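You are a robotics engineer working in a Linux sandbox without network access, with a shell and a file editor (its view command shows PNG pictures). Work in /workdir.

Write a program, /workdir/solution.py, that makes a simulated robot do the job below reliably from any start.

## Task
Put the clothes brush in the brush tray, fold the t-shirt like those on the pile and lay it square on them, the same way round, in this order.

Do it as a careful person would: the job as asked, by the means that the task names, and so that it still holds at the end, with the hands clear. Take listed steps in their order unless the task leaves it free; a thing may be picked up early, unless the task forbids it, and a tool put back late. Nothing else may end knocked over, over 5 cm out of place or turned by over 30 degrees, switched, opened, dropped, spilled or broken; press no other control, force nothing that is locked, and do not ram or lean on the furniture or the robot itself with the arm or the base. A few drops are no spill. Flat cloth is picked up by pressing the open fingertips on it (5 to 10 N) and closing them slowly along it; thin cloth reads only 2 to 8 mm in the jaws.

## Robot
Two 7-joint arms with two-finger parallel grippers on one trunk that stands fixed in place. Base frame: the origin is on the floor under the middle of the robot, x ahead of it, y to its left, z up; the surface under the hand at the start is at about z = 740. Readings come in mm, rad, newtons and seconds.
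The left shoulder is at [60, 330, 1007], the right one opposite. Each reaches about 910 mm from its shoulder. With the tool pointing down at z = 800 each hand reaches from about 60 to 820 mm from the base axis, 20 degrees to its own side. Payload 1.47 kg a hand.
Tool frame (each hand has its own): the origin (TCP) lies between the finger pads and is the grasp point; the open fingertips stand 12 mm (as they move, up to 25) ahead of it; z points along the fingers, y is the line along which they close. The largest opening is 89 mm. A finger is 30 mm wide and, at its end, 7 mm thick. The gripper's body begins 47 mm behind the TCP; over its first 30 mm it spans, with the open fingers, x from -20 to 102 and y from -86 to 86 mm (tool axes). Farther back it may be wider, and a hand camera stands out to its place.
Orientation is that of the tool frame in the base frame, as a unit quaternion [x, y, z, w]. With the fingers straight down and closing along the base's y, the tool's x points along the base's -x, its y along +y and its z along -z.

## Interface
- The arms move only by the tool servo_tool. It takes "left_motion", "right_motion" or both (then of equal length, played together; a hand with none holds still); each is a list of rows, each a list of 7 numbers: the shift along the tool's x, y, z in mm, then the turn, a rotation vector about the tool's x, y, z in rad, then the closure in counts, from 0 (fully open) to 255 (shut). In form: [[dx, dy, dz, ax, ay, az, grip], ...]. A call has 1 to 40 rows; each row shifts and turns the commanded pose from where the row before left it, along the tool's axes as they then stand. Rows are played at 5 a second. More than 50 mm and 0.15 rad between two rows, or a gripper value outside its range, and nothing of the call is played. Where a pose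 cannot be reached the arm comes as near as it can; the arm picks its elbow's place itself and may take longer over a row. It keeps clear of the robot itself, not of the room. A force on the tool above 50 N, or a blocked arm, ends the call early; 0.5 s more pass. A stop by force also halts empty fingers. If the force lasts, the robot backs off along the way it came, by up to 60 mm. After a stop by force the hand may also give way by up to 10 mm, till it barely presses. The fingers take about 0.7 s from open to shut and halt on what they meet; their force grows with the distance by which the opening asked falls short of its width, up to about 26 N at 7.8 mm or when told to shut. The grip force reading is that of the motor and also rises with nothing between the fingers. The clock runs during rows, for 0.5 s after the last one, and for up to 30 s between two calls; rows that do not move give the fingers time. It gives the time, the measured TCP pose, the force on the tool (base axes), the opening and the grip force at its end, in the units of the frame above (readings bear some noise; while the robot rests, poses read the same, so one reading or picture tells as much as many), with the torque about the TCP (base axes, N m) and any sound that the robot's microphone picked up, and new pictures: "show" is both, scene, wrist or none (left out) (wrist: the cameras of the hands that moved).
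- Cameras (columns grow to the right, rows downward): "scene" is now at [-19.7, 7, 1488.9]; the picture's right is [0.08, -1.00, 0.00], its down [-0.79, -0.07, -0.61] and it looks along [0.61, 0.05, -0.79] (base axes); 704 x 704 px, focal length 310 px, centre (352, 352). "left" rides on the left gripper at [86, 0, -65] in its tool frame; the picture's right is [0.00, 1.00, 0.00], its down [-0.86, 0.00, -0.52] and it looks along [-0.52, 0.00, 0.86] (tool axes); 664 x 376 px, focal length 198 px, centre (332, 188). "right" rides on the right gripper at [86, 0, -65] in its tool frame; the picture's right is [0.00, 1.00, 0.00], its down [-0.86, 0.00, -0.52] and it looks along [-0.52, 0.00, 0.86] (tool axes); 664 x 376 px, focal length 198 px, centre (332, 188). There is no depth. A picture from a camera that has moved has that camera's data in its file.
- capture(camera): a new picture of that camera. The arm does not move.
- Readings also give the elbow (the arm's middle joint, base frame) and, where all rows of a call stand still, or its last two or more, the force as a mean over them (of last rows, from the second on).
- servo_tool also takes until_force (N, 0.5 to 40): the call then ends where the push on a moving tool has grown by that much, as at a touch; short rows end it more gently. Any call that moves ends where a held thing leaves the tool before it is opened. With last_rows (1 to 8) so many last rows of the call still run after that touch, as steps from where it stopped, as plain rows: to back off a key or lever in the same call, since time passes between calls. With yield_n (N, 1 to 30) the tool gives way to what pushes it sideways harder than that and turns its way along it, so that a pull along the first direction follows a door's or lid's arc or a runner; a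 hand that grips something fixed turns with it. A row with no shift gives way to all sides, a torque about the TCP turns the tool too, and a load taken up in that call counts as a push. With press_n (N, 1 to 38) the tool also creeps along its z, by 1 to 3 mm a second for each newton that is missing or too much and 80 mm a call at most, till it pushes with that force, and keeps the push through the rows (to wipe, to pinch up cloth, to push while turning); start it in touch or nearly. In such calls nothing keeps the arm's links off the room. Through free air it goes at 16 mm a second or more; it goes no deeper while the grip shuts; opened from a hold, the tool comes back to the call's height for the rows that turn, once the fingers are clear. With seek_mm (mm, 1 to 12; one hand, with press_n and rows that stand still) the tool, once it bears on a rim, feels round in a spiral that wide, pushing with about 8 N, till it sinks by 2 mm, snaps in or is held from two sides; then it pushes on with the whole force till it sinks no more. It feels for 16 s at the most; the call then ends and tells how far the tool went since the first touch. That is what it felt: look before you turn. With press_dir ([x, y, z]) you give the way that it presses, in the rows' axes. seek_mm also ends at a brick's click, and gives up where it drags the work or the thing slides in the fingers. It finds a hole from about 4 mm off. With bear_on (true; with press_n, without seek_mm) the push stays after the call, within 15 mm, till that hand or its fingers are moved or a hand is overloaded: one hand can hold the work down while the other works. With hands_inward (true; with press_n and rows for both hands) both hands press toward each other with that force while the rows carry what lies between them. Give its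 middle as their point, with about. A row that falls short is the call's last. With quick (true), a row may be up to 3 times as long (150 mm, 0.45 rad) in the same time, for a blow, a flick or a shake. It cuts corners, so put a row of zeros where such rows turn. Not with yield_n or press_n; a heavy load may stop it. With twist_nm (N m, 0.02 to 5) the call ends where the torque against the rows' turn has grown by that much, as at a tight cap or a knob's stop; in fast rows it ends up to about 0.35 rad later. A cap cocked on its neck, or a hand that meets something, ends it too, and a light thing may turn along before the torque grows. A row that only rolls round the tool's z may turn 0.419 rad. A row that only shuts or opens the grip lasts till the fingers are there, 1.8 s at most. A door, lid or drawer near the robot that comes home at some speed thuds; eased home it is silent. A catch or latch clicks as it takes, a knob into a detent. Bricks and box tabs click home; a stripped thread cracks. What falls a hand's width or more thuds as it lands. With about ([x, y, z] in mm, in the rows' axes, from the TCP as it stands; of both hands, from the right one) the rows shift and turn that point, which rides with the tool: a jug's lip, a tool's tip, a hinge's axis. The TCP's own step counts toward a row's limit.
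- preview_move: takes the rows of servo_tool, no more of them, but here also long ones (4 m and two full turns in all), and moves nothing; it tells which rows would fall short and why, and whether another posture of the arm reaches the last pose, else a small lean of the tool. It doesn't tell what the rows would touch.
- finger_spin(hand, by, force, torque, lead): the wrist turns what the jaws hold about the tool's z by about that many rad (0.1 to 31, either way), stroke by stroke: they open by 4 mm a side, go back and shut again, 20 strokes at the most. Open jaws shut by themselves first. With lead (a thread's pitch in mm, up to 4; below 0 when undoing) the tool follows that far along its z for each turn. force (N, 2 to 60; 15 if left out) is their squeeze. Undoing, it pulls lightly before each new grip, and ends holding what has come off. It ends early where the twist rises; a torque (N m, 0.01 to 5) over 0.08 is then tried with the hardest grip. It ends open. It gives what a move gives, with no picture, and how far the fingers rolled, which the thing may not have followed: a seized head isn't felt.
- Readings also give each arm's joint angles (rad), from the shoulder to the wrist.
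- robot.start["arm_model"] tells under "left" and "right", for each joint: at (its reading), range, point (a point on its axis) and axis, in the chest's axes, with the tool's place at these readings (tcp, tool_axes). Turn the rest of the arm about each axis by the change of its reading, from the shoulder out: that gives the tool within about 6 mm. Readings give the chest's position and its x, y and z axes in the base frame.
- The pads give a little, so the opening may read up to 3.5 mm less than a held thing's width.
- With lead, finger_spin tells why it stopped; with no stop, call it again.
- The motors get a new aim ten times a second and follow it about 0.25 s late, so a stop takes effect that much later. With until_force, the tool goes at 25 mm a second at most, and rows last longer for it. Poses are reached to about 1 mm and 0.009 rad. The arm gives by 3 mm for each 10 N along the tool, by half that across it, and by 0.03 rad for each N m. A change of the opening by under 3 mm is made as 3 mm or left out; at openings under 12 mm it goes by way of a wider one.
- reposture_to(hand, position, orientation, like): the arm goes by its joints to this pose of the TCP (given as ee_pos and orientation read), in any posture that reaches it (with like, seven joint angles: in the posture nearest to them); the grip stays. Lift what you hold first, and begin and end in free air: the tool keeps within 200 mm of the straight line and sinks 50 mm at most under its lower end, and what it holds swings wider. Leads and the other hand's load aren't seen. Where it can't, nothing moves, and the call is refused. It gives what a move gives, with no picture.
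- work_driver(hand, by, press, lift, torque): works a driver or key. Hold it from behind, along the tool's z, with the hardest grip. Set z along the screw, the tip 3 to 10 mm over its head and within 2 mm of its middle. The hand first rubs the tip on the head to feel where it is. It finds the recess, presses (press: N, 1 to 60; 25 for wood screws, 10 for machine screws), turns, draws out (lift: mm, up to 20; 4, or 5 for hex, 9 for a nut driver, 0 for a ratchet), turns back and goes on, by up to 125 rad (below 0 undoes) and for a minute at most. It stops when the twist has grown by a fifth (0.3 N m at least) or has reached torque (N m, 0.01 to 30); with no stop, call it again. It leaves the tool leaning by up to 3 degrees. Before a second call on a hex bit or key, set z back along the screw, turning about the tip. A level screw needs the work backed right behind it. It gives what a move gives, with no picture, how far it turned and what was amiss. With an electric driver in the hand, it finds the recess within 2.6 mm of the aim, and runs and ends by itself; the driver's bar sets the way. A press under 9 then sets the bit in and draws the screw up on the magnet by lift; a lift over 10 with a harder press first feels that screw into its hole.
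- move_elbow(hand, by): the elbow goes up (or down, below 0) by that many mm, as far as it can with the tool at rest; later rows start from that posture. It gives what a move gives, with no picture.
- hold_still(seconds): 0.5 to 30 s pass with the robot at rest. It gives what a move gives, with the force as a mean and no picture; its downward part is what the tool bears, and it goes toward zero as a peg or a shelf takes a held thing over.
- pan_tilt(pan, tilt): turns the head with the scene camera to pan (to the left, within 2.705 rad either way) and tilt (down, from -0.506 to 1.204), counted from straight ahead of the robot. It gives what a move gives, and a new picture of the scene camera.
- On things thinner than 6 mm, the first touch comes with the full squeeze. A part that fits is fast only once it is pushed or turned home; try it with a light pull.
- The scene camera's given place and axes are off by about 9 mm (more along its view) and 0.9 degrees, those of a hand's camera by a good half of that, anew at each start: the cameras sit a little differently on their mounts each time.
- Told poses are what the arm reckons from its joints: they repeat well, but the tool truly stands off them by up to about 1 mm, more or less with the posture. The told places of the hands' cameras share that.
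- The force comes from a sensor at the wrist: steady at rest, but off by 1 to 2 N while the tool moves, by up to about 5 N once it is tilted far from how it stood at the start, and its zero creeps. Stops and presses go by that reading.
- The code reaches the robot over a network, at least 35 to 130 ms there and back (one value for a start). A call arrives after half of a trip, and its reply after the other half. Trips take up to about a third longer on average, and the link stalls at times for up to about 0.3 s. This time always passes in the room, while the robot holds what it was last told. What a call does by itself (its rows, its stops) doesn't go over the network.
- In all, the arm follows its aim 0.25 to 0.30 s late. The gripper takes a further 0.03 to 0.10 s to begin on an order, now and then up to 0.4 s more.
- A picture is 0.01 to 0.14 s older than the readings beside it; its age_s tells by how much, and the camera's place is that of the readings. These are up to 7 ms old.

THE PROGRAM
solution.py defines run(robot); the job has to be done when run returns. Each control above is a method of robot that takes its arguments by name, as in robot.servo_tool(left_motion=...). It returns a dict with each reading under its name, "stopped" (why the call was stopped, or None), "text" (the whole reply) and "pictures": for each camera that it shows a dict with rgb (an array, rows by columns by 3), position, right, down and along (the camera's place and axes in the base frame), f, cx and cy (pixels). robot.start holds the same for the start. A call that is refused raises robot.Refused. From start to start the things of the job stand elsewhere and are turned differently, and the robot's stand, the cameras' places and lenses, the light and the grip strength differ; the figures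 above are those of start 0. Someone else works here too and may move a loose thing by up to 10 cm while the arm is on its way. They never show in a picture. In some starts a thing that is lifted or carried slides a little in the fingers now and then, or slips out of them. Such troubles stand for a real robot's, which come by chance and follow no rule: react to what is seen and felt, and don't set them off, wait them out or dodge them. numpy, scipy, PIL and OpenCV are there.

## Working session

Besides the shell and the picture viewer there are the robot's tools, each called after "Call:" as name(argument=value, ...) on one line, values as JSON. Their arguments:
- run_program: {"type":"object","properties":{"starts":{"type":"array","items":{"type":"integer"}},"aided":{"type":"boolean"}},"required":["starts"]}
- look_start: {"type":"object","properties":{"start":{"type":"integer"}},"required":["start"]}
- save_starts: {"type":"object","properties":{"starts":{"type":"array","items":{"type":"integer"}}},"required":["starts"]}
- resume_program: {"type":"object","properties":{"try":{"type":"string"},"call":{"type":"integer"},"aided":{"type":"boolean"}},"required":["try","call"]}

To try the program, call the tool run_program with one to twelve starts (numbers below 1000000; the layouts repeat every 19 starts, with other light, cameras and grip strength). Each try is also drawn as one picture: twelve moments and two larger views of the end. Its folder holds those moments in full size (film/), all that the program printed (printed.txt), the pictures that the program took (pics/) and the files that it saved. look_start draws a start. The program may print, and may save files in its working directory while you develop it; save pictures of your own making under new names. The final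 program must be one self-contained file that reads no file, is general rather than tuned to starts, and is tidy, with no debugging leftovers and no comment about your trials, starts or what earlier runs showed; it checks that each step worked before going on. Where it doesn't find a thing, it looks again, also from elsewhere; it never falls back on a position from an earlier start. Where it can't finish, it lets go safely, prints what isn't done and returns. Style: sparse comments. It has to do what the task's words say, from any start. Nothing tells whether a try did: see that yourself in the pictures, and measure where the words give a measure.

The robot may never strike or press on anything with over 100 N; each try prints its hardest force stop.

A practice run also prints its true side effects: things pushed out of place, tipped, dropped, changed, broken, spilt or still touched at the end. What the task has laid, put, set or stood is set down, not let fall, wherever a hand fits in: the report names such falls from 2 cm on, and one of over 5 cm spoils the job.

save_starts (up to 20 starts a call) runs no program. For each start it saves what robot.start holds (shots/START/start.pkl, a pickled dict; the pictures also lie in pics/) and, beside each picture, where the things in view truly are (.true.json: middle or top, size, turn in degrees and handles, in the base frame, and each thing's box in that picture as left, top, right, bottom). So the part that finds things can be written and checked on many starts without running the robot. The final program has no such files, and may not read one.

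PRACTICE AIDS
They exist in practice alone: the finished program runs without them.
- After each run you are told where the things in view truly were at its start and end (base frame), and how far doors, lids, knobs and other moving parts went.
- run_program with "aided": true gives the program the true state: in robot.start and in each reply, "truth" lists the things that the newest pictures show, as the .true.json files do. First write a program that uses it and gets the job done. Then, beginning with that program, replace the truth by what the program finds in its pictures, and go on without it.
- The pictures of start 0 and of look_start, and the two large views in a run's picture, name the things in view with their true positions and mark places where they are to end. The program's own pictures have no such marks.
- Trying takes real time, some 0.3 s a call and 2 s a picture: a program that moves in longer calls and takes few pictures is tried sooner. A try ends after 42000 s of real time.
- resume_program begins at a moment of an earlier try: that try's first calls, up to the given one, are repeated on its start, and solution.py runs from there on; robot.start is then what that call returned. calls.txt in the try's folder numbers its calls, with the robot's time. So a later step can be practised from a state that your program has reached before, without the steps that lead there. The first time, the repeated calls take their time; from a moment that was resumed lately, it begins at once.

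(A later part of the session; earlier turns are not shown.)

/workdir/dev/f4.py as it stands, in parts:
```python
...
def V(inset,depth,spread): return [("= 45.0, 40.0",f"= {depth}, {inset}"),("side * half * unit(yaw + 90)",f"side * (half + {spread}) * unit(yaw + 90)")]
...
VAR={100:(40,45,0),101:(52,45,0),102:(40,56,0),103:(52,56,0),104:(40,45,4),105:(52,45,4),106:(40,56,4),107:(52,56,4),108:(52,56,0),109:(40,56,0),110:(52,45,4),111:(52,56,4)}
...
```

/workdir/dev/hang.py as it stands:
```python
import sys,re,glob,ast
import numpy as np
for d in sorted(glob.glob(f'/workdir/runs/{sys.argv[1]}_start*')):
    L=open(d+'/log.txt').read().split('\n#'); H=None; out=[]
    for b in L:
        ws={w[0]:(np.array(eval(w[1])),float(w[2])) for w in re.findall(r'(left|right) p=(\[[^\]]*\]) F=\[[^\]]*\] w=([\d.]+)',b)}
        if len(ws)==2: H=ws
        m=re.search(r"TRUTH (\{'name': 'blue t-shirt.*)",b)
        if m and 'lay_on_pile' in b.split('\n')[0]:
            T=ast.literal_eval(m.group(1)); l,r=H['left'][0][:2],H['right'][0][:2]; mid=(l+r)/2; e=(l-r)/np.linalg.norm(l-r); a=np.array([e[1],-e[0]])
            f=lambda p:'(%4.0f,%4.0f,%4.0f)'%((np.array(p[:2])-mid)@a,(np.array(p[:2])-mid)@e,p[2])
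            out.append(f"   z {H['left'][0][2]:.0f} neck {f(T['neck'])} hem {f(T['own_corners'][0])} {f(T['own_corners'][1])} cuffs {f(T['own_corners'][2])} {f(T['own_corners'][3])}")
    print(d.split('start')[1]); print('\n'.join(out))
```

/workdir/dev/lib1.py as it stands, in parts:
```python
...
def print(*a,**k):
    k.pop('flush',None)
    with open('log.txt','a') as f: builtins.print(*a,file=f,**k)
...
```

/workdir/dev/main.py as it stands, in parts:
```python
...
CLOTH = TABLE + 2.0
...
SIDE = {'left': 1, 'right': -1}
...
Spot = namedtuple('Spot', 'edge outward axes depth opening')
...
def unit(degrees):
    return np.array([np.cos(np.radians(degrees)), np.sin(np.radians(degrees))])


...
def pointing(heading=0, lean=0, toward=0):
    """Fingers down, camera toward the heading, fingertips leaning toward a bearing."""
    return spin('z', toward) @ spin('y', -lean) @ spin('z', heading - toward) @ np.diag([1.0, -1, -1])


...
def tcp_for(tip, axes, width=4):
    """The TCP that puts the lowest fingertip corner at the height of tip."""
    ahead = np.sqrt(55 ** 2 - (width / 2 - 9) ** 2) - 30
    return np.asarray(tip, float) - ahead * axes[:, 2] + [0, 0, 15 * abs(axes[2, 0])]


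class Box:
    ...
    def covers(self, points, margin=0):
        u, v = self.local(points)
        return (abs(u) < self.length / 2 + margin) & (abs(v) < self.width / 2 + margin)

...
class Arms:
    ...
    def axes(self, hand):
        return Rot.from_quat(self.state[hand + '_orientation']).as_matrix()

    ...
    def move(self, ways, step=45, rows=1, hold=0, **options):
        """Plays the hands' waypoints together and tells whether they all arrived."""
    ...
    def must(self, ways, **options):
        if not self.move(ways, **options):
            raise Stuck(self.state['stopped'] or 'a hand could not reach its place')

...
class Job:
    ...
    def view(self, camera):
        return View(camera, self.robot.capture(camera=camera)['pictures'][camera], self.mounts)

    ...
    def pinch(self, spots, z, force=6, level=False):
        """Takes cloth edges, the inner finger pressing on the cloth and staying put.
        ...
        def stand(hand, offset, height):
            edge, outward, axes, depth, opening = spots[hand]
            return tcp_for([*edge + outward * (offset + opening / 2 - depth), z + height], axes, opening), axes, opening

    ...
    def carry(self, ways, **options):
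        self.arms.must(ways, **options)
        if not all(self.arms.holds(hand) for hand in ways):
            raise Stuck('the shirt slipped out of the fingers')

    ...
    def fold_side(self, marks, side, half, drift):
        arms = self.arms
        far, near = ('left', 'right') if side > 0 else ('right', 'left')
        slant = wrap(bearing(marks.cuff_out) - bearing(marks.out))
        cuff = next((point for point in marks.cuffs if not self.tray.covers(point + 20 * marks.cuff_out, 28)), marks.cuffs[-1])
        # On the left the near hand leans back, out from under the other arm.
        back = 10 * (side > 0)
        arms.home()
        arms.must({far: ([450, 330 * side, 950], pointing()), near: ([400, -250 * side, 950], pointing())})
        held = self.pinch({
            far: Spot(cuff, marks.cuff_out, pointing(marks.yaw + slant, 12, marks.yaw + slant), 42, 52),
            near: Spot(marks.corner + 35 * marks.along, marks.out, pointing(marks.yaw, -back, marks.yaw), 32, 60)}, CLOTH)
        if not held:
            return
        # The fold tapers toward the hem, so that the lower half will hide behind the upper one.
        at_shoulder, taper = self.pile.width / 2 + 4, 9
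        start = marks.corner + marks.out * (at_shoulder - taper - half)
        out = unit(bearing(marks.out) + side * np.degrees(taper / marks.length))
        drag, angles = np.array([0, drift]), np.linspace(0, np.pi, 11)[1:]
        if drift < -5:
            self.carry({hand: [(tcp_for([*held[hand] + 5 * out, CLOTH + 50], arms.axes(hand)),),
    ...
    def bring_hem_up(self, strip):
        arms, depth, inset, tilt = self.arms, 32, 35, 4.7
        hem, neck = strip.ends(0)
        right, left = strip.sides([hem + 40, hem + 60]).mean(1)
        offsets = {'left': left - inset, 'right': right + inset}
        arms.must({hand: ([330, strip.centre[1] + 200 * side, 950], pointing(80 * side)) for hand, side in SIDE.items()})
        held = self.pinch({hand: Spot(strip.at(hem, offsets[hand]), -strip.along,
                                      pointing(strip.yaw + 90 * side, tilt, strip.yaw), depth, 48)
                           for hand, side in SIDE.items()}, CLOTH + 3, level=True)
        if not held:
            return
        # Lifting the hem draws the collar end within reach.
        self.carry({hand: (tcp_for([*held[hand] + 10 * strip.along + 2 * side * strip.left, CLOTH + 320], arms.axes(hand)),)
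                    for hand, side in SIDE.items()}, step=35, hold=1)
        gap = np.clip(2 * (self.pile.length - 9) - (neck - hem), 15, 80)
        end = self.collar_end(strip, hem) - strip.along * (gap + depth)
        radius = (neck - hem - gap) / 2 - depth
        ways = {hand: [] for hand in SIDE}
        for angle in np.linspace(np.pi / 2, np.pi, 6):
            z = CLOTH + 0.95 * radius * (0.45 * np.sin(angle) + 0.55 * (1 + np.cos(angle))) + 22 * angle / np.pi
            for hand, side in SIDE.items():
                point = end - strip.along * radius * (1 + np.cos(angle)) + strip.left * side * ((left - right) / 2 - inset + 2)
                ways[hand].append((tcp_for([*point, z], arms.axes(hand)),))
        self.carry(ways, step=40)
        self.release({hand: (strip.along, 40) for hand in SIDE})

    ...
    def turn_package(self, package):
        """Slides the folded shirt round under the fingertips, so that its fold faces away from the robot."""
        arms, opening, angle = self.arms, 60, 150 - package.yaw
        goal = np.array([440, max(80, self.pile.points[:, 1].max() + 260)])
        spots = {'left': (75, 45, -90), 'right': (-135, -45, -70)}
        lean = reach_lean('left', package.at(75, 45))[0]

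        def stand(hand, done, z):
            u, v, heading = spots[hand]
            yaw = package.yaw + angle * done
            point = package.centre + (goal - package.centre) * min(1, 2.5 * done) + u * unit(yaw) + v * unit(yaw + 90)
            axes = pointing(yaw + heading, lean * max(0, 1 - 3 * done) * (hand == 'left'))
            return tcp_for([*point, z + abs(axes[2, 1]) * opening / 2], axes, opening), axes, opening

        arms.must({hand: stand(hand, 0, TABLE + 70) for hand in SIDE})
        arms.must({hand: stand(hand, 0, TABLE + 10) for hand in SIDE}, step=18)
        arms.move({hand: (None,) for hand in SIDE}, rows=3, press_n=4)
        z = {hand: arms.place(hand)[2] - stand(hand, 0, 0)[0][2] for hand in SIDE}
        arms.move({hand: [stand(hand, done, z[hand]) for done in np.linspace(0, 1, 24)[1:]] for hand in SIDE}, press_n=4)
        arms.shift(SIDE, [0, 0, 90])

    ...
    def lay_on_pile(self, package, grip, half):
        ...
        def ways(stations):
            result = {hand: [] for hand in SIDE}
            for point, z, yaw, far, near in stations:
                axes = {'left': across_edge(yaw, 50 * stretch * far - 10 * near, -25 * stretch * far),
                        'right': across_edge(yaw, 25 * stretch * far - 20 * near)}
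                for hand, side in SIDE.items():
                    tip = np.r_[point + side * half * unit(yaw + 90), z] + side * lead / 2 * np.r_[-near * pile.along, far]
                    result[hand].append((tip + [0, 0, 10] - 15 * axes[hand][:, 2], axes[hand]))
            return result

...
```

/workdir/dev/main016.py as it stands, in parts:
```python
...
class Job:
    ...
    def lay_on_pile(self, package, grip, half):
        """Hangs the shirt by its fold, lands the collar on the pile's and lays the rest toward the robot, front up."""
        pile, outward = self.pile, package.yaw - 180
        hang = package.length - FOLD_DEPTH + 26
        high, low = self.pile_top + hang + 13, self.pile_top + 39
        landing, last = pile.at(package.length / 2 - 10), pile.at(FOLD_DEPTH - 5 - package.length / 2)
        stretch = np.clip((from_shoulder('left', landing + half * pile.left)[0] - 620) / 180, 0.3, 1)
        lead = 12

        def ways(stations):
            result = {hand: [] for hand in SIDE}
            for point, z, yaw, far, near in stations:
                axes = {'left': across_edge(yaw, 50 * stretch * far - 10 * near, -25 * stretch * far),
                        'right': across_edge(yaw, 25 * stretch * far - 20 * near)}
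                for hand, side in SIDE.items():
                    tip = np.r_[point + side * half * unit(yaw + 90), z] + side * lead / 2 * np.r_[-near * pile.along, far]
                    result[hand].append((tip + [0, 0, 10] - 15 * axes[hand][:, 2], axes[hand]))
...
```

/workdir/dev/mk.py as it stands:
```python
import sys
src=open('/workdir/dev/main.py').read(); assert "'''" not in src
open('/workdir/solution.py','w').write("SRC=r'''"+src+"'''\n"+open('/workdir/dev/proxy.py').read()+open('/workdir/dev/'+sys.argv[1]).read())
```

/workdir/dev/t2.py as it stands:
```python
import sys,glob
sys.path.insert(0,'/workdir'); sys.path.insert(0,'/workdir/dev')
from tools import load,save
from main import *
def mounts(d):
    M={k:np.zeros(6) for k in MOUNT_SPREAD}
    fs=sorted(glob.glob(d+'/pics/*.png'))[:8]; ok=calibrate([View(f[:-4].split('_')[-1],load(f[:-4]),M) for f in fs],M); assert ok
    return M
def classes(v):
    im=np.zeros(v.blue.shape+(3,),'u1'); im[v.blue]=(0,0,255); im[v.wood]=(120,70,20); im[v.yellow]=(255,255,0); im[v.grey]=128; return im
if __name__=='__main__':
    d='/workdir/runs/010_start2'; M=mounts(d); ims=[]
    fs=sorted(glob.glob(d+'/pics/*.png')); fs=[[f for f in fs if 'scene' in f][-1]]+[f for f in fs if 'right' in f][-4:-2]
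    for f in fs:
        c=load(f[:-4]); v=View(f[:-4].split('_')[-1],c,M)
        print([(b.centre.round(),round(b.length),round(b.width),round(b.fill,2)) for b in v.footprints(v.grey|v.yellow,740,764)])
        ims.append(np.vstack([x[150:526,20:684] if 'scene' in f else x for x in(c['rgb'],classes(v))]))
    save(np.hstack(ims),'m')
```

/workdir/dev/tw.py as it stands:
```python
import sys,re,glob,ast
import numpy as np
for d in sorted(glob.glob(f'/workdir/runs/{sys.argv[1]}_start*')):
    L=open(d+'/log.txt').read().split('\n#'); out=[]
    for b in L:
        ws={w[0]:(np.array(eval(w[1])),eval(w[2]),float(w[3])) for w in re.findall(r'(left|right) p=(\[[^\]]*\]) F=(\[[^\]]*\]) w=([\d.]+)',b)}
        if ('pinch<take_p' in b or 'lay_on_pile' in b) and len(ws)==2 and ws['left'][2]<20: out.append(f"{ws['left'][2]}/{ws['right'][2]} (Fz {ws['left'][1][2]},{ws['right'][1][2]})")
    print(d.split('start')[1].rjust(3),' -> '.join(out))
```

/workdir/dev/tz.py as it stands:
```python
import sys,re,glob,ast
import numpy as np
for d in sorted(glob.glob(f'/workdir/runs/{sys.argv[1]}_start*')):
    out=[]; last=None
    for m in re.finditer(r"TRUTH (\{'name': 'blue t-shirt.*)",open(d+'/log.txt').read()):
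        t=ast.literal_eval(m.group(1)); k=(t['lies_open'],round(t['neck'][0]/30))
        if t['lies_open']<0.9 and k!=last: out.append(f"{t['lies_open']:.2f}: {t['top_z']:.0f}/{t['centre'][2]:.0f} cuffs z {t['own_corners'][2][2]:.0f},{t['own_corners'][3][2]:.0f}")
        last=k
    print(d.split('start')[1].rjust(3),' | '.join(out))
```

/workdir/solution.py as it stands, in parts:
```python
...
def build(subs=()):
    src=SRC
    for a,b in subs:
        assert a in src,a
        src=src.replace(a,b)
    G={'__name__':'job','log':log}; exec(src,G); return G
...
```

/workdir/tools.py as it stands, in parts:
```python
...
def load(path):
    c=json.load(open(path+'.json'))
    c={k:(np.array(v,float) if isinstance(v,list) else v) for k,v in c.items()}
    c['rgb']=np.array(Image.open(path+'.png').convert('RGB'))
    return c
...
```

```bash
cd /workdir/dev; python - <<'E'
s=open('main.py').read()
for a,b in [
("""        cuff = next((point for point in marks.cuffs if not self.tray.covers(point + 20 * marks.cuff_out, 28)), marks.cuffs[-1])
""","""        free = [point for point in marks.cuffs if not self.tray.covers(point + 20 * marks.cuff_out, 28)]
        cuff = free[0] if free else marks.cuffs[-1]
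"""),
("""        held = self.pinch({
            far: Spot(cuff, marks.cuff_out, pointing(marks.yaw + slant, 12, marks.yaw + slant), 42, 52),
            near: Spot(marks.corner + 35 * marks.along, marks.out, pointing(marks.yaw, -back, marks.yaw), 32, 60)}, CLOTH)
""","""        spots = {far: Spot(cuff, marks.cuff_out, pointing(marks.yaw + slant, 12, marks.yaw + slant), 42, 52),
                 near: Spot(marks.corner + 35 * marks.along, marks.out, pointing(marks.yaw, -back, marks.yaw), 32, 60)}
        held = self.pinch(spots, CLOTH)
"""),
("""        arms, depth, inset, tilt = self.arms, 32, 35, 4.7
""","""        # The tilt lifts the outer finger just off the table while the inner one presses on the layers.
        arms, depth, inset, tilt = self.arms, 32, 35, 4.7
"""),
("""        arms.must({hand: ([330, strip.centre[1] + 200 * side, 950], pointing(80 * side)) for hand, side in SIDE.items()})
""","""        arms.must({hand: ([330, strip.centre[1] + 200 * side, 950], pointing(80 * side))
                   for hand, side in SIDE.items()})
"""),
("""        self.carry({hand: (tcp_for([*held[hand] + 10 * strip.along + 2 * side * strip.left, CLOTH + 320], arms.axes(hand)),)
                    for hand, side in SIDE.items()}, step=35, hold=1)
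""","""        taut = {hand: held[hand] + 10 * strip.along + 2 * side * strip.left for hand, side in SIDE.items()}
        self.carry({hand: (tcp_for([*taut[hand], CLOTH + 320], arms.axes(hand)),) for hand in SIDE}, step=35, hold=1)
"""),
("""        radius = (neck - hem - gap) / 2 - depth
""","""        radius, half = (neck - hem - gap) / 2 - depth, (left - right) / 2 - inset + 2
"""),
("strip.left * side * ((left - right) / 2 - inset + 2)","strip.left * side * half"),
("""        arms.move({hand: [stand(hand, done, z[hand]) for done in np.linspace(0, 1, 24)[1:]] for hand in SIDE}, press_n=4)
""","""        arms.move({hand: [stand(hand, k / 23, z[hand]) for k in range(1, 24)] for hand in SIDE}, press_n=4)
"""),
("""        lead = 12
""".replace('12','10'),"""        # The left hand rolls to reach the far end, which swings the shirt to the right; leading it makes up for that.
        lead = 10
"""),
("""                    tip = np.r_[point + side * half * unit(yaw + 90), z] + side * lead / 2 * np.r_[-near * pile.along, far]
""","""                    tip = np.r_[point + side * half * unit(yaw + 90), z]
                    tip += side * lead / 2 * np.r_[-near * pile.along, far]
""")]:
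    assert s.count(a)==1,a; s=s.replace(a,b)
open('main.py','w').write(s)
E
awk 'length>120{print FNR": "length}' main.py; python - <<'E'
import numpy as np,sys
sys.path.insert(0,'.')
from main import *
R=pointing(90,4.7,0); print(R.round(3))
E
sed -n 700,712p main.py
```

```text
[[ 0.     0.997  0.082]
 [ 1.    -0.     0.   ]
 [ 0.     0.082 -0.997]]
        return package

    def bring_hem_up(self, strip):
        # The tilt lifts the outer finger just off the table while the inner one presses on the layers.
        arms, depth, inset, tilt = self.arms, 32, 35, 4.7
        hem, neck = strip.ends(0)
        right, left = strip.sides([hem + 40, hem + 60]).mean(1)
        offsets = {'left': left - inset, 'right': right + inset}
        arms.must({hand: ([330, strip.centre[1] + 200 * side, 950], pointing(80 * side))
                   for hand, side in SIDE.items()})
        held = self.pinch({hand: Spot(strip.at(hem, offsets[hand]), -strip.along,
                                      pointing(strip.yaw + 90 * side, tilt, strip.yaw), depth, 48)
                           for hand, side in SIDE.items()}, CLOTH + 3, level=True)
```

```bash
cd /workdir/dev; python - <<'E'
s=open('main.py').read()
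for a,b in [("The tilt lifts the outer finger just off the table while the inner one presses on the layers.","The tilt lets the outer finger reach the table while the inner one stands on four layers."),
("The left hand rolls to reach the far end, which swings the shirt to the right; leading it makes up for that.","The left hand leads a little, which keeps the collar on the pile's middle line.")]:
    assert s.count(a)==1,a; s=s.replace(a,b)
open('main.py','w').write(s)
import pickle
F={}
for s in [112, 113, 114, 115, 116, 117, 118, 119, 120, 121, 124, 128]:
    D=pickle.load(open(f'/workdir/shots/{s}/start.pkl','rb')); F[round(D['pictures']['scene']['f'],1)]=s
print(F,len(F),[s%19 for s in F.values()])
t=open('f4.py').read().split('\n')
t[0]=f"STARTS={F}"
t=[l for l in t]
i=[k for k,l in enumerate(t) if l.startswith('def V(')][0]
t[i]='''def V(inset,depth,hem): return [("= 45.0, 55.0",f"= {depth}, {inset}"),("32, 35, 4.7",f"32, {hem}, 4.7")]'''
i=[k for k,l in enumerate(t) if l.startswith('VAR=')][0]
t[i]="VAR={112:(54,45,35),113:(54,45,46),114:(54,49,35),115:(54,49,46),116:(62,45,35),117:(62,45,46),118:(62,49,35),119:(62,49,46),120:(54,49,46),121:(62,45,46),124:(62,49,35),128:(54,45,46)}"
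open('f5.py','w').write('\n'.join(t))
E
python mk.py f5.py; cd ..; python -c "
import solution as s
for v in s.VAR.values(): s.build(s.V(*v)+s.PIC)
print('ok')"
```

```text
{346.6: 112, 265.8: 113, 343.9: 114, 326.1: 115, 272.9: 116, 304.1: 117, 277.0: 118, 354.6: 119, 355.2: 120, 338.0: 121, 351.1: 124, 287.1: 128} 12 [17, 18, 0, 1, 2, 3, 4, 5, 6, 7, 10, 14]
ok
```

Call:
run_program(starts=[112,113,114,115,116,117,118,119,120,121,124,128], aided=true)

```text
start 112: the program ran to its end; ended at 336 s after 163 calls; force stops 0; side effects: none; picture: runs/018_start112/film.png
truly, at the start (base frame, mm): clothes brush middle [458.0, 537.0, 756.0], turned 20.0 degrees; brush tray top [685.0, -402.0, 744.0], turned -81.0 degrees; blue t-shirt middle [565.0, 170.0, 742.0], its own corners (two of the hem, then the upper outer ends) [[198.0, -79.0, 742.0], [198.0, 419.0, 742.0], [748.0, 532.0, 741.0], [747.0, -192.0, 741.0]], the middle of its top edge [878.0, 170.0, 742.0], 100% lying open; folded blue t-shirt middle [391.0, -322.0, 769.0], turned -89.0 degrees; folded blue t-shirt middle [397.0, -318.0, 749.0], turned -91.0 degrees; brush tray middle [685.0, -402.0, 752.0], turned -81.0 degrees
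truly, at the end (base frame, mm): clothes brush middle [688.0, -403.0, 760.0], turned -82.0 degrees; brush tray top [685.0, -402.0, 744.0], turned -81.0 degrees; blue t-shirt middle [378.0, -321.0, 793.0], its own corners (two of the hem, then the upper outer ends) [[483.0, -263.0, 791.0], [478.0, -404.0, 799.0], [446.0, -289.0, 788.0], [467.0, -326.0, 795.0]], the middle of its top edge [576.0, -319.0, 779.0], 29% lying open; folded blue t-shirt middle [391.0, -322.0, 769.0], turned -89.0 degrees; folded blue t-shirt middle [397.0, -318.0, 749.0], turned -91.0 degrees; brush tray middle [685.0, -402.0, 752.0], turned -81.0 degrees
Edges beyond those of the pile (collar, fold, left, right): 7, 7, -4, -3 mm
Done: the brush is in the tray and the folded shirt lies on the pile.

start 113: the program ran to its end; ended at 335 s after 163 calls; force stops 0; side effects: none; picture: runs/018_start113/film.png
truly, at the start (base frame, mm): clothes brush middle [453.0, 628.0, 756.0], turned -3.0 degrees; brush tray top [718.0, -443.0, 744.0], turned -107.0 degrees; blue t-shirt middle [565.0, 120.0, 742.0], its own corners (two of the hem, then the upper outer ends) [[198.0, -129.0, 742.0], [198.0, 369.0, 742.0], [748.0, 482.0, 741.0], [747.0, -242.0, 741.0]], the middle of its top edge [878.0, 120.0, 742.0], 100% lying open; folded blue t-shirt middle [394.0, -387.0, 769.0], turned -88.0 degrees; folded blue t-shirt middle [398.0, -381.0, 749.0], turned -90.0 degrees
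truly, at the end (base frame, mm): clothes brush middle [718.0, -443.0, 760.0], turned -107.0 degrees; blue t-shirt middle [374.0, -390.0, 794.0], its own corners (two of the hem, then the upper outer ends) [[492.0, -311.0, 785.0], [490.0, -442.0, 790.0], [451.0, -380.0, 795.0], [471.0, -388.0, 806.0]], the middle of its top edge [562.0, -380.0, 781.0], 29% lying open; folded blue t-shirt middle [394.0, -387.0, 769.0], turned -88.0 degrees; folded blue t-shirt middle [398.0, -381.0, 749.0], turned -90.0 degrees; brush tray middle [718.0, -443.0, 752.0], turned -107.0 degrees
Edges beyond those of the pile (collar, fold, left, right): 1, 12, -2, 2 mm
Done: the brush is in the tray and the folded shirt lies on the pile.

start 114: the program ran to its end; ended at 322 s after 163 calls; force stops 0; side effects: none; picture: runs/018_start114/film.png
truly, at the start (base frame, mm): clothes brush middle [340.0, 405.0, 756.0], turned -20.0 degrees; brush tray top [703.0, -500.0, 744.0], turned -79.0 degrees; blue t-shirt middle [565.0, 70.0, 742.0], its own corners (two of the hem, then the upper outer ends) [[198.0, -179.0, 742.0], [198.0, 319.0, 742.0], [748.0, 432.0, 741.0], [747.0, -292.0, 741.0]], the middle of its top edge [878.0, 70.0, 742.0], 100% lying open; folded blue t-shirt middle [391.0, -422.0, 769.0], turned -89.0 degrees; folded blue t-shirt middle [397.0, -418.0, 749.0], turned -91.0 degrees
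truly, at the end (base frame, mm): clothes brush middle [705.0, -502.0, 760.0], turned -80.0 degrees; brush tray top [703.0, -500.0, 744.0], turned -79.0 degrees; blue t-shirt middle [379.0, -426.0, 793.0], its own corners (two of the hem, then the upper outer ends) [[504.0, -363.0, 781.0], [509.0, -505.0, 791.0], [468.0, -396.0, 790.0], [472.0, -441.0, 799.0]], the middle of its top edge [571.0, -437.0, 781.0], 28% lying open; folded blue t-shirt middle [391.0, -422.0, 769.0], turned -89.0 degrees; folded blue t-shirt middle [397.0, -418.0, 749.0], turned -91.0 degrees; brush tray middle [703.0, -500.0, 752.0], turned -79.0 degrees
Edges beyond those of the pile (collar, fold, left, right): 6, 3, -8, 5 mm
Done: the brush is in the tray and the folded shirt lies on the pile.

start 115: the program ran to its end; ended at 354 s after 180 calls; force stops 0; side effects: none; picture: runs/018_start115/film.png
truly, at the start (base frame, mm): clothes brush middle [485.0, 525.0, 756.0], turned 12.0 degrees; brush tray top [700.0, -373.0, 744.0], turned -84.0 degrees; blue t-shirt middle [565.0, 120.0, 742.0], its own corners (two of the hem, then the upper outer ends) [[198.0, -129.0, 742.0], [198.0, 369.0, 742.0], [748.0, 482.0, 741.0], [747.0, -242.0, 741.0]], the middle of its top edge [878.0, 120.0, 742.0], 100% lying open; folded blue t-shirt middle [390.0, -369.0, 769.0], turned -89.0 degrees; folded blue t-shirt middle [396.0, -365.0, 749.0], turned -92.0 degrees
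truly, at the end (base frame, mm): clothes brush middle [703.0, -371.0, 760.0], turned -84.0 degrees; brush tray top [700.0, -373.0, 744.0], turned -84.0 degrees; blue t-shirt middle [381.0, -374.0, 794.0], its own corners (two of the hem, then the upper outer ends) [[493.0, -303.0, 790.0], [493.0, -443.0, 792.0], [455.0, -337.0, 789.0], [484.0, -390.0, 792.0]], the middle of its top edge [576.0, -377.0, 779.0], 29% lying open; folded blue t-shirt middle [390.0, -369.0, 769.0], turned -89.0 degrees; folded blue t-shirt middle [396.0, -365.0, 749.0], turned -92.0 degrees; brush tray middle [700.0, -373.0, 752.0], turned -84.0 degrees
Edges beyond those of the pile (collar, fold, left, right): 11, 3, -8, 2 mm
Done: the brush is in the tray and the folded shirt lies on the pile.

start 116: the program ran to its end; ended at 330 s after 163 calls; force stops 0; side effects: none; picture: runs/018_start116/film.png
truly, at the start (base frame, mm): clothes brush middle [437.0, 474.0, 756.0], turned 0.0 degrees; brush tray top [742.0, -330.0, 744.0], turned -100.0 degrees; blue t-shirt middle [565.0, 170.0, 742.0], its own corners (two of the hem, then the upper outer ends) [[198.0, -79.0, 742.0], [198.0, 419.0, 742.0], [748.0, 532.0, 741.0], [747.0, -192.0, 741.0]], the middle of its top edge [878.0, 170.0, 742.0], 100% lying open; folded blue t-shirt middle [393.0, -332.0, 769.0], turned -87.0 degrees; folded blue t-shirt middle [397.0, -325.0, 749.0], turned -90.0 degrees; brush tray middle [742.0, -330.0, 752.0], turned -100.0 degrees
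truly, at the end (base frame, mm): clothes brush middle [745.0, -331.0, 760.0], turned -99.0 degrees; brush tray top [742.0, -330.0, 744.0], turned -100.0 degrees; blue t-shirt middle [381.0, -335.0, 796.0], its own corners (two of the hem, then the upper outer ends) [[495.0, -299.0, 792.0], [479.0, -400.0, 794.0], [476.0, -303.0, 800.0], [479.0, -350.0, 806.0]], the middle of its top edge [567.0, -329.0, 781.0], 27% lying open; folded blue t-shirt middle [393.0, -332.0, 769.0], turned -87.0 degrees; folded blue t-shirt middle [397.0, -325.0, 749.0], turned -90.0 degrees; brush tray middle [742.0, -330.0, 752.0], turned -100.0 degrees
Edges beyond those of the pile (collar, fold, left, right): 3, 4, -11, -7 mm
Done: the brush is in the tray and the folded shirt lies on the pile.

start 117: the program ran to its end; ended at 326 s after 163 calls; force stops 0; side effects: none; picture: runs/018_start117/film.png
truly, at the start (base frame, mm): clothes brush middle [351.0, 616.0, 756.0], turned 147.0 degrees; brush tray top [742.0, -282.0, 744.0], turned -53.0 degrees; blue t-shirt middle [565.0, 220.0, 742.0], its own corners (two of the hem, then the upper outer ends) [[198.0, -29.0, 742.0], [198.0, 469.0, 742.0], [748.0, 582.0, 741.0], [747.0, -142.0, 741.0]], the middle of its top edge [878.0, 220.0, 742.0], 100% lying open; folded blue t-shirt middle [391.0, -272.0, 769.0], turned -89.0 degrees; folded blue t-shirt middle [397.0, -268.0, 749.0], turned -91.0 degrees; brush tray middle [742.0, -282.0, 752.0], turned -53.0 degrees
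truly, at the end (base frame, mm): clothes brush middle [743.0, -282.0, 760.0], turned 127.0 degrees; brush tray top [742.0, -282.0, 744.0], turned -53.0 degrees; blue t-shirt middle [372.0, -270.0, 795.0], its own corners (two of the hem, then the upper outer ends) [[479.0, -213.0, 788.0], [469.0, -333.0, 793.0], [448.0, -242.0, 781.0], [475.0, -262.0, 801.0]], the middle of its top edge [572.0, -263.0, 781.0], 30% lying open; folded blue t-shirt middle [391.0, -272.0, 769.0], turned -89.0 degrees; folded blue t-shirt middle [397.0, -268.0, 749.0], turned -91.0 degrees; brush tray middle [742.0, -282.0, 752.0], turned -53.0 degrees
Edges beyond those of the pile (collar, fold, left, right): 9, 12, -4, -10 mm
Done: the brush is in the tray and the folded shirt lies on the pile.

start 118: the program ran to its end; ended at 328 s after 163 calls; force stops 0; side effects: none; picture: runs/018_start118/film.png
truly, at the start (base frame, mm): clothes brush middle [405.0, 485.0, 756.0], turned 151.0 degrees; brush tray top [740.0, -472.0, 744.0], turned -86.0 degrees; blue t-shirt middle [565.0, 70.0, 742.0], its own corners (two of the hem, then the upper outer ends) [[198.0, -179.0, 742.0], [198.0, 319.0, 742.0], [748.0, 432.0, 741.0], [747.0, -292.0, 741.0]], the middle of its top edge [878.0, 70.0, 742.0], 100% lying open; folded blue t-shirt middle [389.0, -421.0, 769.0], turned -90.0 degrees; folded blue t-shirt middle [394.0, -418.0, 749.0], turned -93.0 degrees
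truly, at the end (base frame, mm): clothes brush middle [742.0, -473.0, 760.0], turned 94.0 degrees; brush tray top [740.0, -472.0, 744.0], turned -86.0 degrees; blue t-shirt middle [368.0, -426.0, 794.0], its own corners (two of the hem, then the upper outer ends) [[466.0, -397.0, 794.0], [494.0, -494.0, 789.0], [461.0, -407.0, 789.0], [444.0, -459.0, 805.0]], the middle of its top edge [557.0, -430.0, 781.0], 28% lying open; folded blue t-shirt middle [389.0, -421.0, 769.0], turned -90.0 degrees; folded blue t-shirt middle [394.0, -418.0, 749.0], turned -93.0 degrees; brush tray middle [740.0, -472.0, 752.0], turned -86.0 degrees
Edges beyond those of the pile (collar, fold, left, right): 5, 13, -8, -4 mm
Done: the brush is in the tray and the folded shirt lies on the pile.

start 119: the program ran to its end; ended at 326 s after 163 calls; force stops 0; side effects: none; picture: runs/018_start119/film.png
truly, at the start (base frame, mm): clothes brush middle [514.0, 483.0, 756.0], turned 21.0 degrees; brush tray top [689.0, -372.0, 744.0], turned -80.0 degrees; blue t-shirt middle [565.0, 170.0, 742.0], its own corners (two of the hem, then the upper outer ends) [[198.0, -79.0, 742.0], [198.0, 419.0, 742.0], [748.0, 532.0, 741.0], [747.0, -192.0, 741.0]], the middle of its top edge [878.0, 170.0, 742.0], 100% lying open; folded blue t-shirt middle [389.0, -340.0, 769.0], turned -89.0 degrees; folded blue t-shirt middle [395.0, -336.0, 749.0], turned -92.0 degrees
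truly, at the end (base frame, mm): clothes brush middle [689.0, -372.0, 760.0], turned -80.0 degrees; brush tray top [689.0, -372.0, 744.0], turned -80.0 degrees; blue t-shirt middle [376.0, -339.0, 795.0], its own corners (two of the hem, then the upper outer ends) [[475.0, -304.0, 791.0], [506.0, -399.0, 792.0], [452.0, -340.0, 791.0], [478.0, -345.0, 803.0]], the middle of its top edge [565.0, -335.0, 781.0], 28% lying open; folded blue t-shirt middle [389.0, -340.0, 769.0], turned -89.0 degrees; folded blue t-shirt middle [395.0, -336.0, 749.0], turned -92.0 degrees; brush tray middle [689.0, -372.0, 752.0], turned -80.0 degrees
Edges beyond those of the pile (collar, fold, left, right): 9, 10, -7, -7 mm
Done: the brush is in the tray and the folded shirt lies on the pile.

start 120: the program ran to its end; ended at 340 s after 163 calls; force stops 0; side effects: none; picture: runs/018_start120/film.png
truly, at the start (base frame, mm): clothes brush middle [326.0, 409.0, 756.0], turned 1.0 degrees; brush tray top [760.0, -391.0, 744.0], turned -64.0 degrees; blue t-shirt middle [565.0, 120.0, 742.0], its own corners (two of the hem, then the upper outer ends) [[198.0, -129.0, 742.0], [198.0, 369.0, 742.0], [748.0, 482.0, 741.0], [747.0, -242.0, 741.0]], the middle of its top edge [878.0, 120.0, 742.0], 100% lying open; folded blue t-shirt middle [391.0, -375.0, 769.0], turned -89.0 degrees; folded blue t-shirt middle [397.0, -370.0, 749.0], turned -91.0 degrees
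truly, at the end (base frame, mm): clothes brush middle [762.0, -389.0, 760.0], turned -63.0 degrees; brush tray top [760.0, -391.0, 744.0], turned -64.0 degrees; blue t-shirt middle [378.0, -378.0, 793.0], its own corners (two of the hem, then the upper outer ends) [[484.0, -329.0, 784.0], [491.0, -454.0, 793.0], [449.0, -349.0, 783.0], [479.0, -390.0, 794.0]], the middle of its top edge [580.0, -372.0, 777.0], 30% lying open; folded blue t-shirt middle [391.0, -375.0, 769.0], turned -89.0 degrees; folded blue t-shirt middle [397.0, -370.0, 749.0], turned -91.0 degrees; brush tray middle [760.0, -391.0, 752.0], turned -64.0 degrees
Edges beyond those of the pile (collar, fold, left, right): 5, 7, -6, -0 mm
Done: the brush is in the tray and the folded shirt lies on the pile.

start 121: the program ran to its end; ended at 328 s after 163 calls; force stops 0; side effects: none; picture: runs/018_start121/film.png
truly, at the start (base frame, mm): clothes brush middle [429.0, 494.0, 756.0], turned 49.0 degrees; brush tray top [687.0, -448.0, 744.0], turned -90.0 degrees; blue t-shirt middle [565.0, 70.0, 742.0], its own corners (two of the hem, then the upper outer ends) [[198.0, -179.0, 742.0], [198.0, 319.0, 742.0], [748.0, 432.0, 741.0], [747.0, -292.0, 741.0]], the middle of its top edge [878.0, 70.0, 742.0], 100% lying open; folded blue t-shirt middle [391.0, -422.0, 769.0], turned -89.0 degrees; folded blue t-shirt middle [397.0, -418.0, 749.0], turned -91.0 degrees
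truly, at the end (base frame, mm): clothes brush middle [687.0, -447.0, 760.0], turned -89.0 degrees; brush tray top [687.0, -448.0, 744.0], turned -90.0 degrees; blue t-shirt middle [380.0, -425.0, 795.0], its own corners (two of the hem, then the upper outer ends) [[492.0, -375.0, 788.0], [490.0, -483.0, 784.0], [467.0, -424.0, 783.0], [481.0, -433.0, 794.0]], the middle of its top edge [568.0, -420.0, 783.0], 28% lying open; folded blue t-shirt middle [391.0, -422.0, 769.0], turned -89.0 degrees; folded blue t-shirt middle [397.0, -418.0, 749.0], turned -91.0 degrees; brush tray middle [687.0, -448.0, 752.0], turned -90.0 degrees
Edges beyond those of the pile (collar, fold, left, right): 3, 4, -12, -3 mm
Done: the brush is in the tray and the folded shirt lies on the pile.

start 124: the program ran to its end; ended at 320 s after 163 calls; force stops 0; side effects: none; picture: runs/018_start124/film.png
truly, at the start (base frame, mm): clothes brush middle [487.0, 500.0, 756.0], turned -23.0 degrees; brush tray top [684.0, -395.0, 744.0], turned -82.0 degrees; blue t-shirt middle [565.0, 120.0, 742.0], its own corners (two of the hem, then the upper outer ends) [[198.0, -129.0, 742.0], [198.0, 369.0, 742.0], [748.0, 482.0, 741.0], [747.0, -242.0, 741.0]], the middle of its top edge [878.0, 120.0, 742.0], 100% lying open; folded blue t-shirt middle [391.0, -372.0, 769.0], turned -89.0 degrees; folded blue t-shirt middle [397.0, -368.0, 749.0], turned -91.0 degrees
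truly, at the end (base frame, mm): clothes brush middle [683.0, -397.0, 760.0], turned -83.0 degrees; brush tray top [684.0, -395.0, 744.0], turned -82.0 degrees; blue t-shirt middle [369.0, -367.0, 795.0], its own corners (two of the hem, then the upper outer ends) [[479.0, -325.0, 790.0], [473.0, -432.0, 795.0], [446.0, -335.0, 791.0], [459.0, -378.0, 808.0]], the middle of its top edge [543.0, -349.0, 794.0], 28% lying open; folded blue t-shirt middle [391.0, -372.0, 769.0], turned -89.0 degrees; folded blue t-shirt middle [397.0, -368.0, 749.0], turned -91.0 degrees; brush tray middle [684.0, -395.0, 752.0], turned -82.0 degrees
Edges beyond those of the pile (collar, fold, left, right): 5, 17, -4, -11 mm
Done: the brush is in the tray and the folded shirt lies on the pile.

start 128: the program ran to its end; ended at 336 s after 163 calls; force stops 0; side effects: none; picture: runs/018_start128/film.png
truly, at the start (base frame, mm): clothes brush middle [353.0, 587.0, 756.0], turned 2.0 degrees; brush tray top [742.0, -323.0, 744.0], turned -114.0 degrees; blue t-shirt middle [565.0, 220.0, 742.0], its own corners (two of the hem, then the upper outer ends) [[198.0, -29.0, 742.0], [198.0, 469.0, 742.0], [748.0, 582.0, 741.0], [747.0, -142.0, 741.0]], the middle of its top edge [878.0, 220.0, 742.0], 100% lying open; folded blue t-shirt middle [388.0, -267.0, 769.0], turned -89.0 degrees; folded blue t-shirt middle [393.0, -264.0, 749.0], turned -92.0 degrees
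truly, at the end (base frame, mm): clothes brush middle [743.0, -323.0, 760.0], turned -114.0 degrees; brush tray top [742.0, -323.0, 744.0], turned -114.0 degrees; blue t-shirt middle [373.0, -269.0, 794.0], its own corners (two of the hem, then the upper outer ends) [[489.0, -175.0, 790.0], [501.0, -327.0, 792.0], [439.0, -238.0, 793.0], [472.0, -284.0, 801.0]], the middle of its top edge [567.0, -280.0, 781.0], 29% lying open; folded blue t-shirt middle [388.0, -267.0, 769.0], turned -89.0 degrees; folded blue t-shirt middle [393.0, -264.0, 749.0], turned -92.0 degrees; brush tray middle [742.0, -323.0, 752.0], turned -114.0 degrees
Edges beyond those of the pile (collar, fold, left, right): 11, 7, 3, -3 mm
Done: the brush is in the tray and the folded shirt lies on the pile.
```

```bash
cd /workdir/dev; z=797 python final.py 018 112 113 114 115 120 128 116 117 118 119 121 124; python hang.py 018 | awk 'NR%4==1||NR%4==2'; python tw.py 018 | sed 's/(Fz[^)]*)//g'; python tz.py 018 | sed 's/|.*| 0.2[5-9]: 8[34]/ ... /'; python hem.py 018 | cut -c1-200
```

```text
112
   z 1145 neck (  20,  -7, 775) hem ( -24,  79, 833) (  -9, -77, 831) cuffs ( -10,  58, 894) (   4, -24, 899)
113
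   z 1139 neck (  13,   2, 783) hem ( -16,  91, 825) ( -19, -57, 839) cuffs ( -11,  37, 884) (   9, -19, 885)
114
   z 1135 neck (  19, -12, 772) hem ( -18,  88, 824) (  -6, -69, 824) cuffs ( -10,  60, 891) (   1, -30, 892)
115
   z 1144 neck (  22,  -6, 771) hem ( -10,  91, 832) (  -4, -64, 829) cuffs (  -1,  49, 887) (   9, -43, 882)
116
   z 1135 neck (  36, -17, 774) hem (  -9,  63, 825) ( -13, -60, 837) cuffs (   1,  56, 891) (  14, -46, 893)
117
   z 1139 neck (  26, -16, 779) hem ( -11,  69, 830) ( -11, -52, 837) cuffs (   2,  63, 897) (  -2, -41, 907)
118
   z 1137 neck (  22,   2, 782) hem ( -21,  52, 840) (  -1, -61, 841) cuffs ( -12,  49, 903) (   8, -42, 908)
119
   z 1138 neck (  26, -26, 771) hem ( -14,  55, 838) ( -11, -56, 827) cuffs (  -3,  59, 896) (  17, -47, 900)
120
   z 1145 neck (  21,   8, 778) hem ( -16,  69, 840) (  -6, -59, 835) cuffs (  -8,  62, 905) (   9, -38, 900)
121
   z 1139 neck (  33, -26, 772) hem ( -15,  58, 830) ( -14, -54, 837) cuffs (  -8,  53, 888) (  15, -53, 883)
124
   z 1134 neck (  13,  12, 780) hem ( -22,  56, 827) ( -16, -52, 842) cuffs ( -15,  60, 902) (  -1, -24, 899)
128
   z 1144 neck (  14,  -9, 778) hem ( -24,  90, 829) ( -11, -62, 830) cuffs (  -2,  48, 891) (   0, -31, 891)
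112 7.2/7.2  -> 6.8/6.8  -> 6.8/6.8  -> 6.5/6.8 
113 6.8/7.6  -> 6.5/7.2  -> 6.5/7.2  -> 6.5/7.2 
114 7.2/8.4  -> 7.2/7.9  -> 6.7/7.9  -> 6.7/7.7 
115 6.7/7.5  -> 6.7/6.7  -> 6.4/6.7  -> 6.1/6.7 
116 7.9/7.6  -> 7.2/7.6  -> 7.2/7.2  -> 6.8/7.2 
117 8.0/7.3  -> 7.3/7.3  -> 7.3/7.3  -> 7.3/6.6 
118 9.2/7.6  -> 8.9/7.3  -> 7.9/7.3  -> 7.9/7.3 
119 8.3/7.6  -> 7.6/7.2  -> 7.2/6.8  -> 7.2/6.8 
120 8.1/8.5  -> 7.1/6.9  -> 6.9/6.9  -> 6.9/6.4 
121 8.0/6.6  -> 6.6/6.6  -> 6.6/6.6  -> 6.3/6.6 
124 9.2/7.2  -> 8.8/6.8  -> 7.5/6.8  -> 7.5/6.8 
128 7.0/8.1  -> 6.7/7.0  -> 6.7/7.0  -> 6.3/7.0 
112 0.80: 771/744 cuffs z 741,771  ... 5/795 cuffs z 788,796 | 0.29: 817/793 cuffs z 788,795
113 0.80: 770/744 cuffs z 741,768  ... 0/796 cuffs z 796,807 | 0.29: 823/794 cuffs z 795,806
114 0.79: 776/744 cuffs z 741,773  ... 9/796 cuffs z 790,799 | 0.28: 823/793 cuffs z 790,799
115 0.80: 774/744 cuffs z 741,761  ... 3/796 cuffs z 789,793 | 0.29: 817/794 cuffs z 789,792
116 0.80: 768/744 cuffs z 741,765  ... 5/797 cuffs z 800,807 | 0.27: 829/796 cuffs z 800,806
117 0.79: 771/744 cuffs z 741,769  ... 9/797 cuffs z 781,803 | 0.30: 823/795 cuffs z 781,801
118 0.80: 774/744 cuffs z 741,767  ... 2/797 cuffs z 789,806 | 0.28: 824/794 cuffs z 789,805
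119 0.79: 777/744 cuffs z 741,766  ... 5/797 cuffs z 791,802 | 0.28: 824/795 cuffs z 791,803
120 0.80: 772/744 cuffs z 741,768  ... 4/795 cuffs z 783,795 | 0.30: 820/793 cuffs z 783,794
121 0.80: 775/744 cuffs z 741,768  ... 4/796 cuffs z 784,795 | 0.28: 821/795 cuffs z 783,794
124 0.80: 771/744 cuffs z 741,767  ... 7/796 cuffs z 791,808 | 0.28: 826/795 cuffs z 791,808
128 0.80: 774/744 cuffs z 741,770  ... 7/796 cuffs z 792,801 | 0.29: 823/794 cuffs z 793,801
112 hemx [193. 195.] R inset 38 flap 101 w 6.5 | L inset 30 flap 103 w 6.1 x 222.2 y -69.1,127.1 | after [673.0, -10.0] [666.0, 82.0] flop R 6 L 26 end y (-72.9, 128.8) neck [702.0, 28.0]
113 hemx [194. 196.] R inset 49 flap 98 w 6.5 | L inset 43 flap 102 w 6.5 x 223.7 y -56.1,114.1 | after [671.0, -26.0] [665.0, 52.0] flop R 10 L 6 end y (-75.0, 102.6) neck [700.0, 17.0]
114 hemx [194. 197.] R inset 36 flap 94 w 4.3 | L inset 32 flap 102 w 6.0 x 224.3 y -63.4,132.5 | after [677.0, -14.0] [673.0, 81.0] flop R 9 L 19 end y (-74.3, 129.7) neck [704.0, 33.0]
115 hemx [192. 194.] R inset 48 flap 98 w 6.4 | L inset 45 flap 103 w 6.7 x 221.0 y -58.8,112.8 | after [672.0, -16.0] [672.0, 56.0] flop R 1 L 7 end y (-65.2, 108.0) neck [704.0, 20.0]
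116 hemx [192. 196.] R inset 37 flap 98 w 5.5 | L inset 34 flap 102 w 6.0 x 222.5 y -67.2,123.4 | after [680.0, -15.0] [676.0, 78.0] flop R 10 L 22 end y (-74.4, 128.0) neck [707.0, 26.0]
117 hemx [193. 194.] R inset 47 flap 99 w 7.3 | L inset 41 flap 102 w 7.3 x 221.0 y -28.8,145.2 | after [673.0, 13.0] [672.0, 91.0] flop R 10 L 7 end y (-36.8, 142.2) neck [704.0, 59.0]
118 hemx [194. 197.] R inset 38 flap 98 w 6.3 | L inset 32 flap 104 w 3.6 x 224.5 y -64.2,133.3 | after [678.0, -15.0] [669.0, 76.0] flop R 12 L 14 end y (-76.8, 124.5) neck [706.0, 30.0]
119 hemx [192. 193.] R inset 48 flap 100 w 6.8 | L inset 46 flap 106 w 3.6 x 221.3 y -54.4,118.9 | after [672.0, -24.0] [675.0, 48.0] flop R 24 L -13 end y (-70.9, 109.4) neck [702.0, 33.0]
120 hemx [192. 193.] R inset 46 flap 99 w 6.4 | L inset 49 flap 106 w 7.1 x 220.9 y -60.8,113.0 | after [668.0, -11.0] [666.0, 58.0] flop R 5 L 0 end y (-67.7, 113.3) neck [703.0, 28.0]
121 hemx [193. 195.] R inset 47 flap 99 w 8.0 | L inset 44 flap 102 w 6.6 x 222.8 y -54.4,114.5 | after [670.0, -4.0] [673.0, 66.0] flop R 2 L 9 end y (-56.6, 117.4) neck [705.0, 32.0]
124 hemx [193. 195.] R inset 36 flap 102 w 6.8 | L inset 31 flap 103 w 5.5 x 222.4 y -69.5,126.3 | after [674.0, -7.0] [662.0, 75.0] flop R 3 L 21 end y (-80.6, 119.2) neck [705.0, 24.0]
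128 hemx [192. 194.] R inset 46 flap 99 w 6.3 | L inset 43 flap 102 w 7.0 x 221.4 y -22.8,148.8 | after [676.0, 22.0] [675.0, 90.0] flop R 8 L 0 end y (-26.6, 148.3) neck [705.0, 63.0]
```

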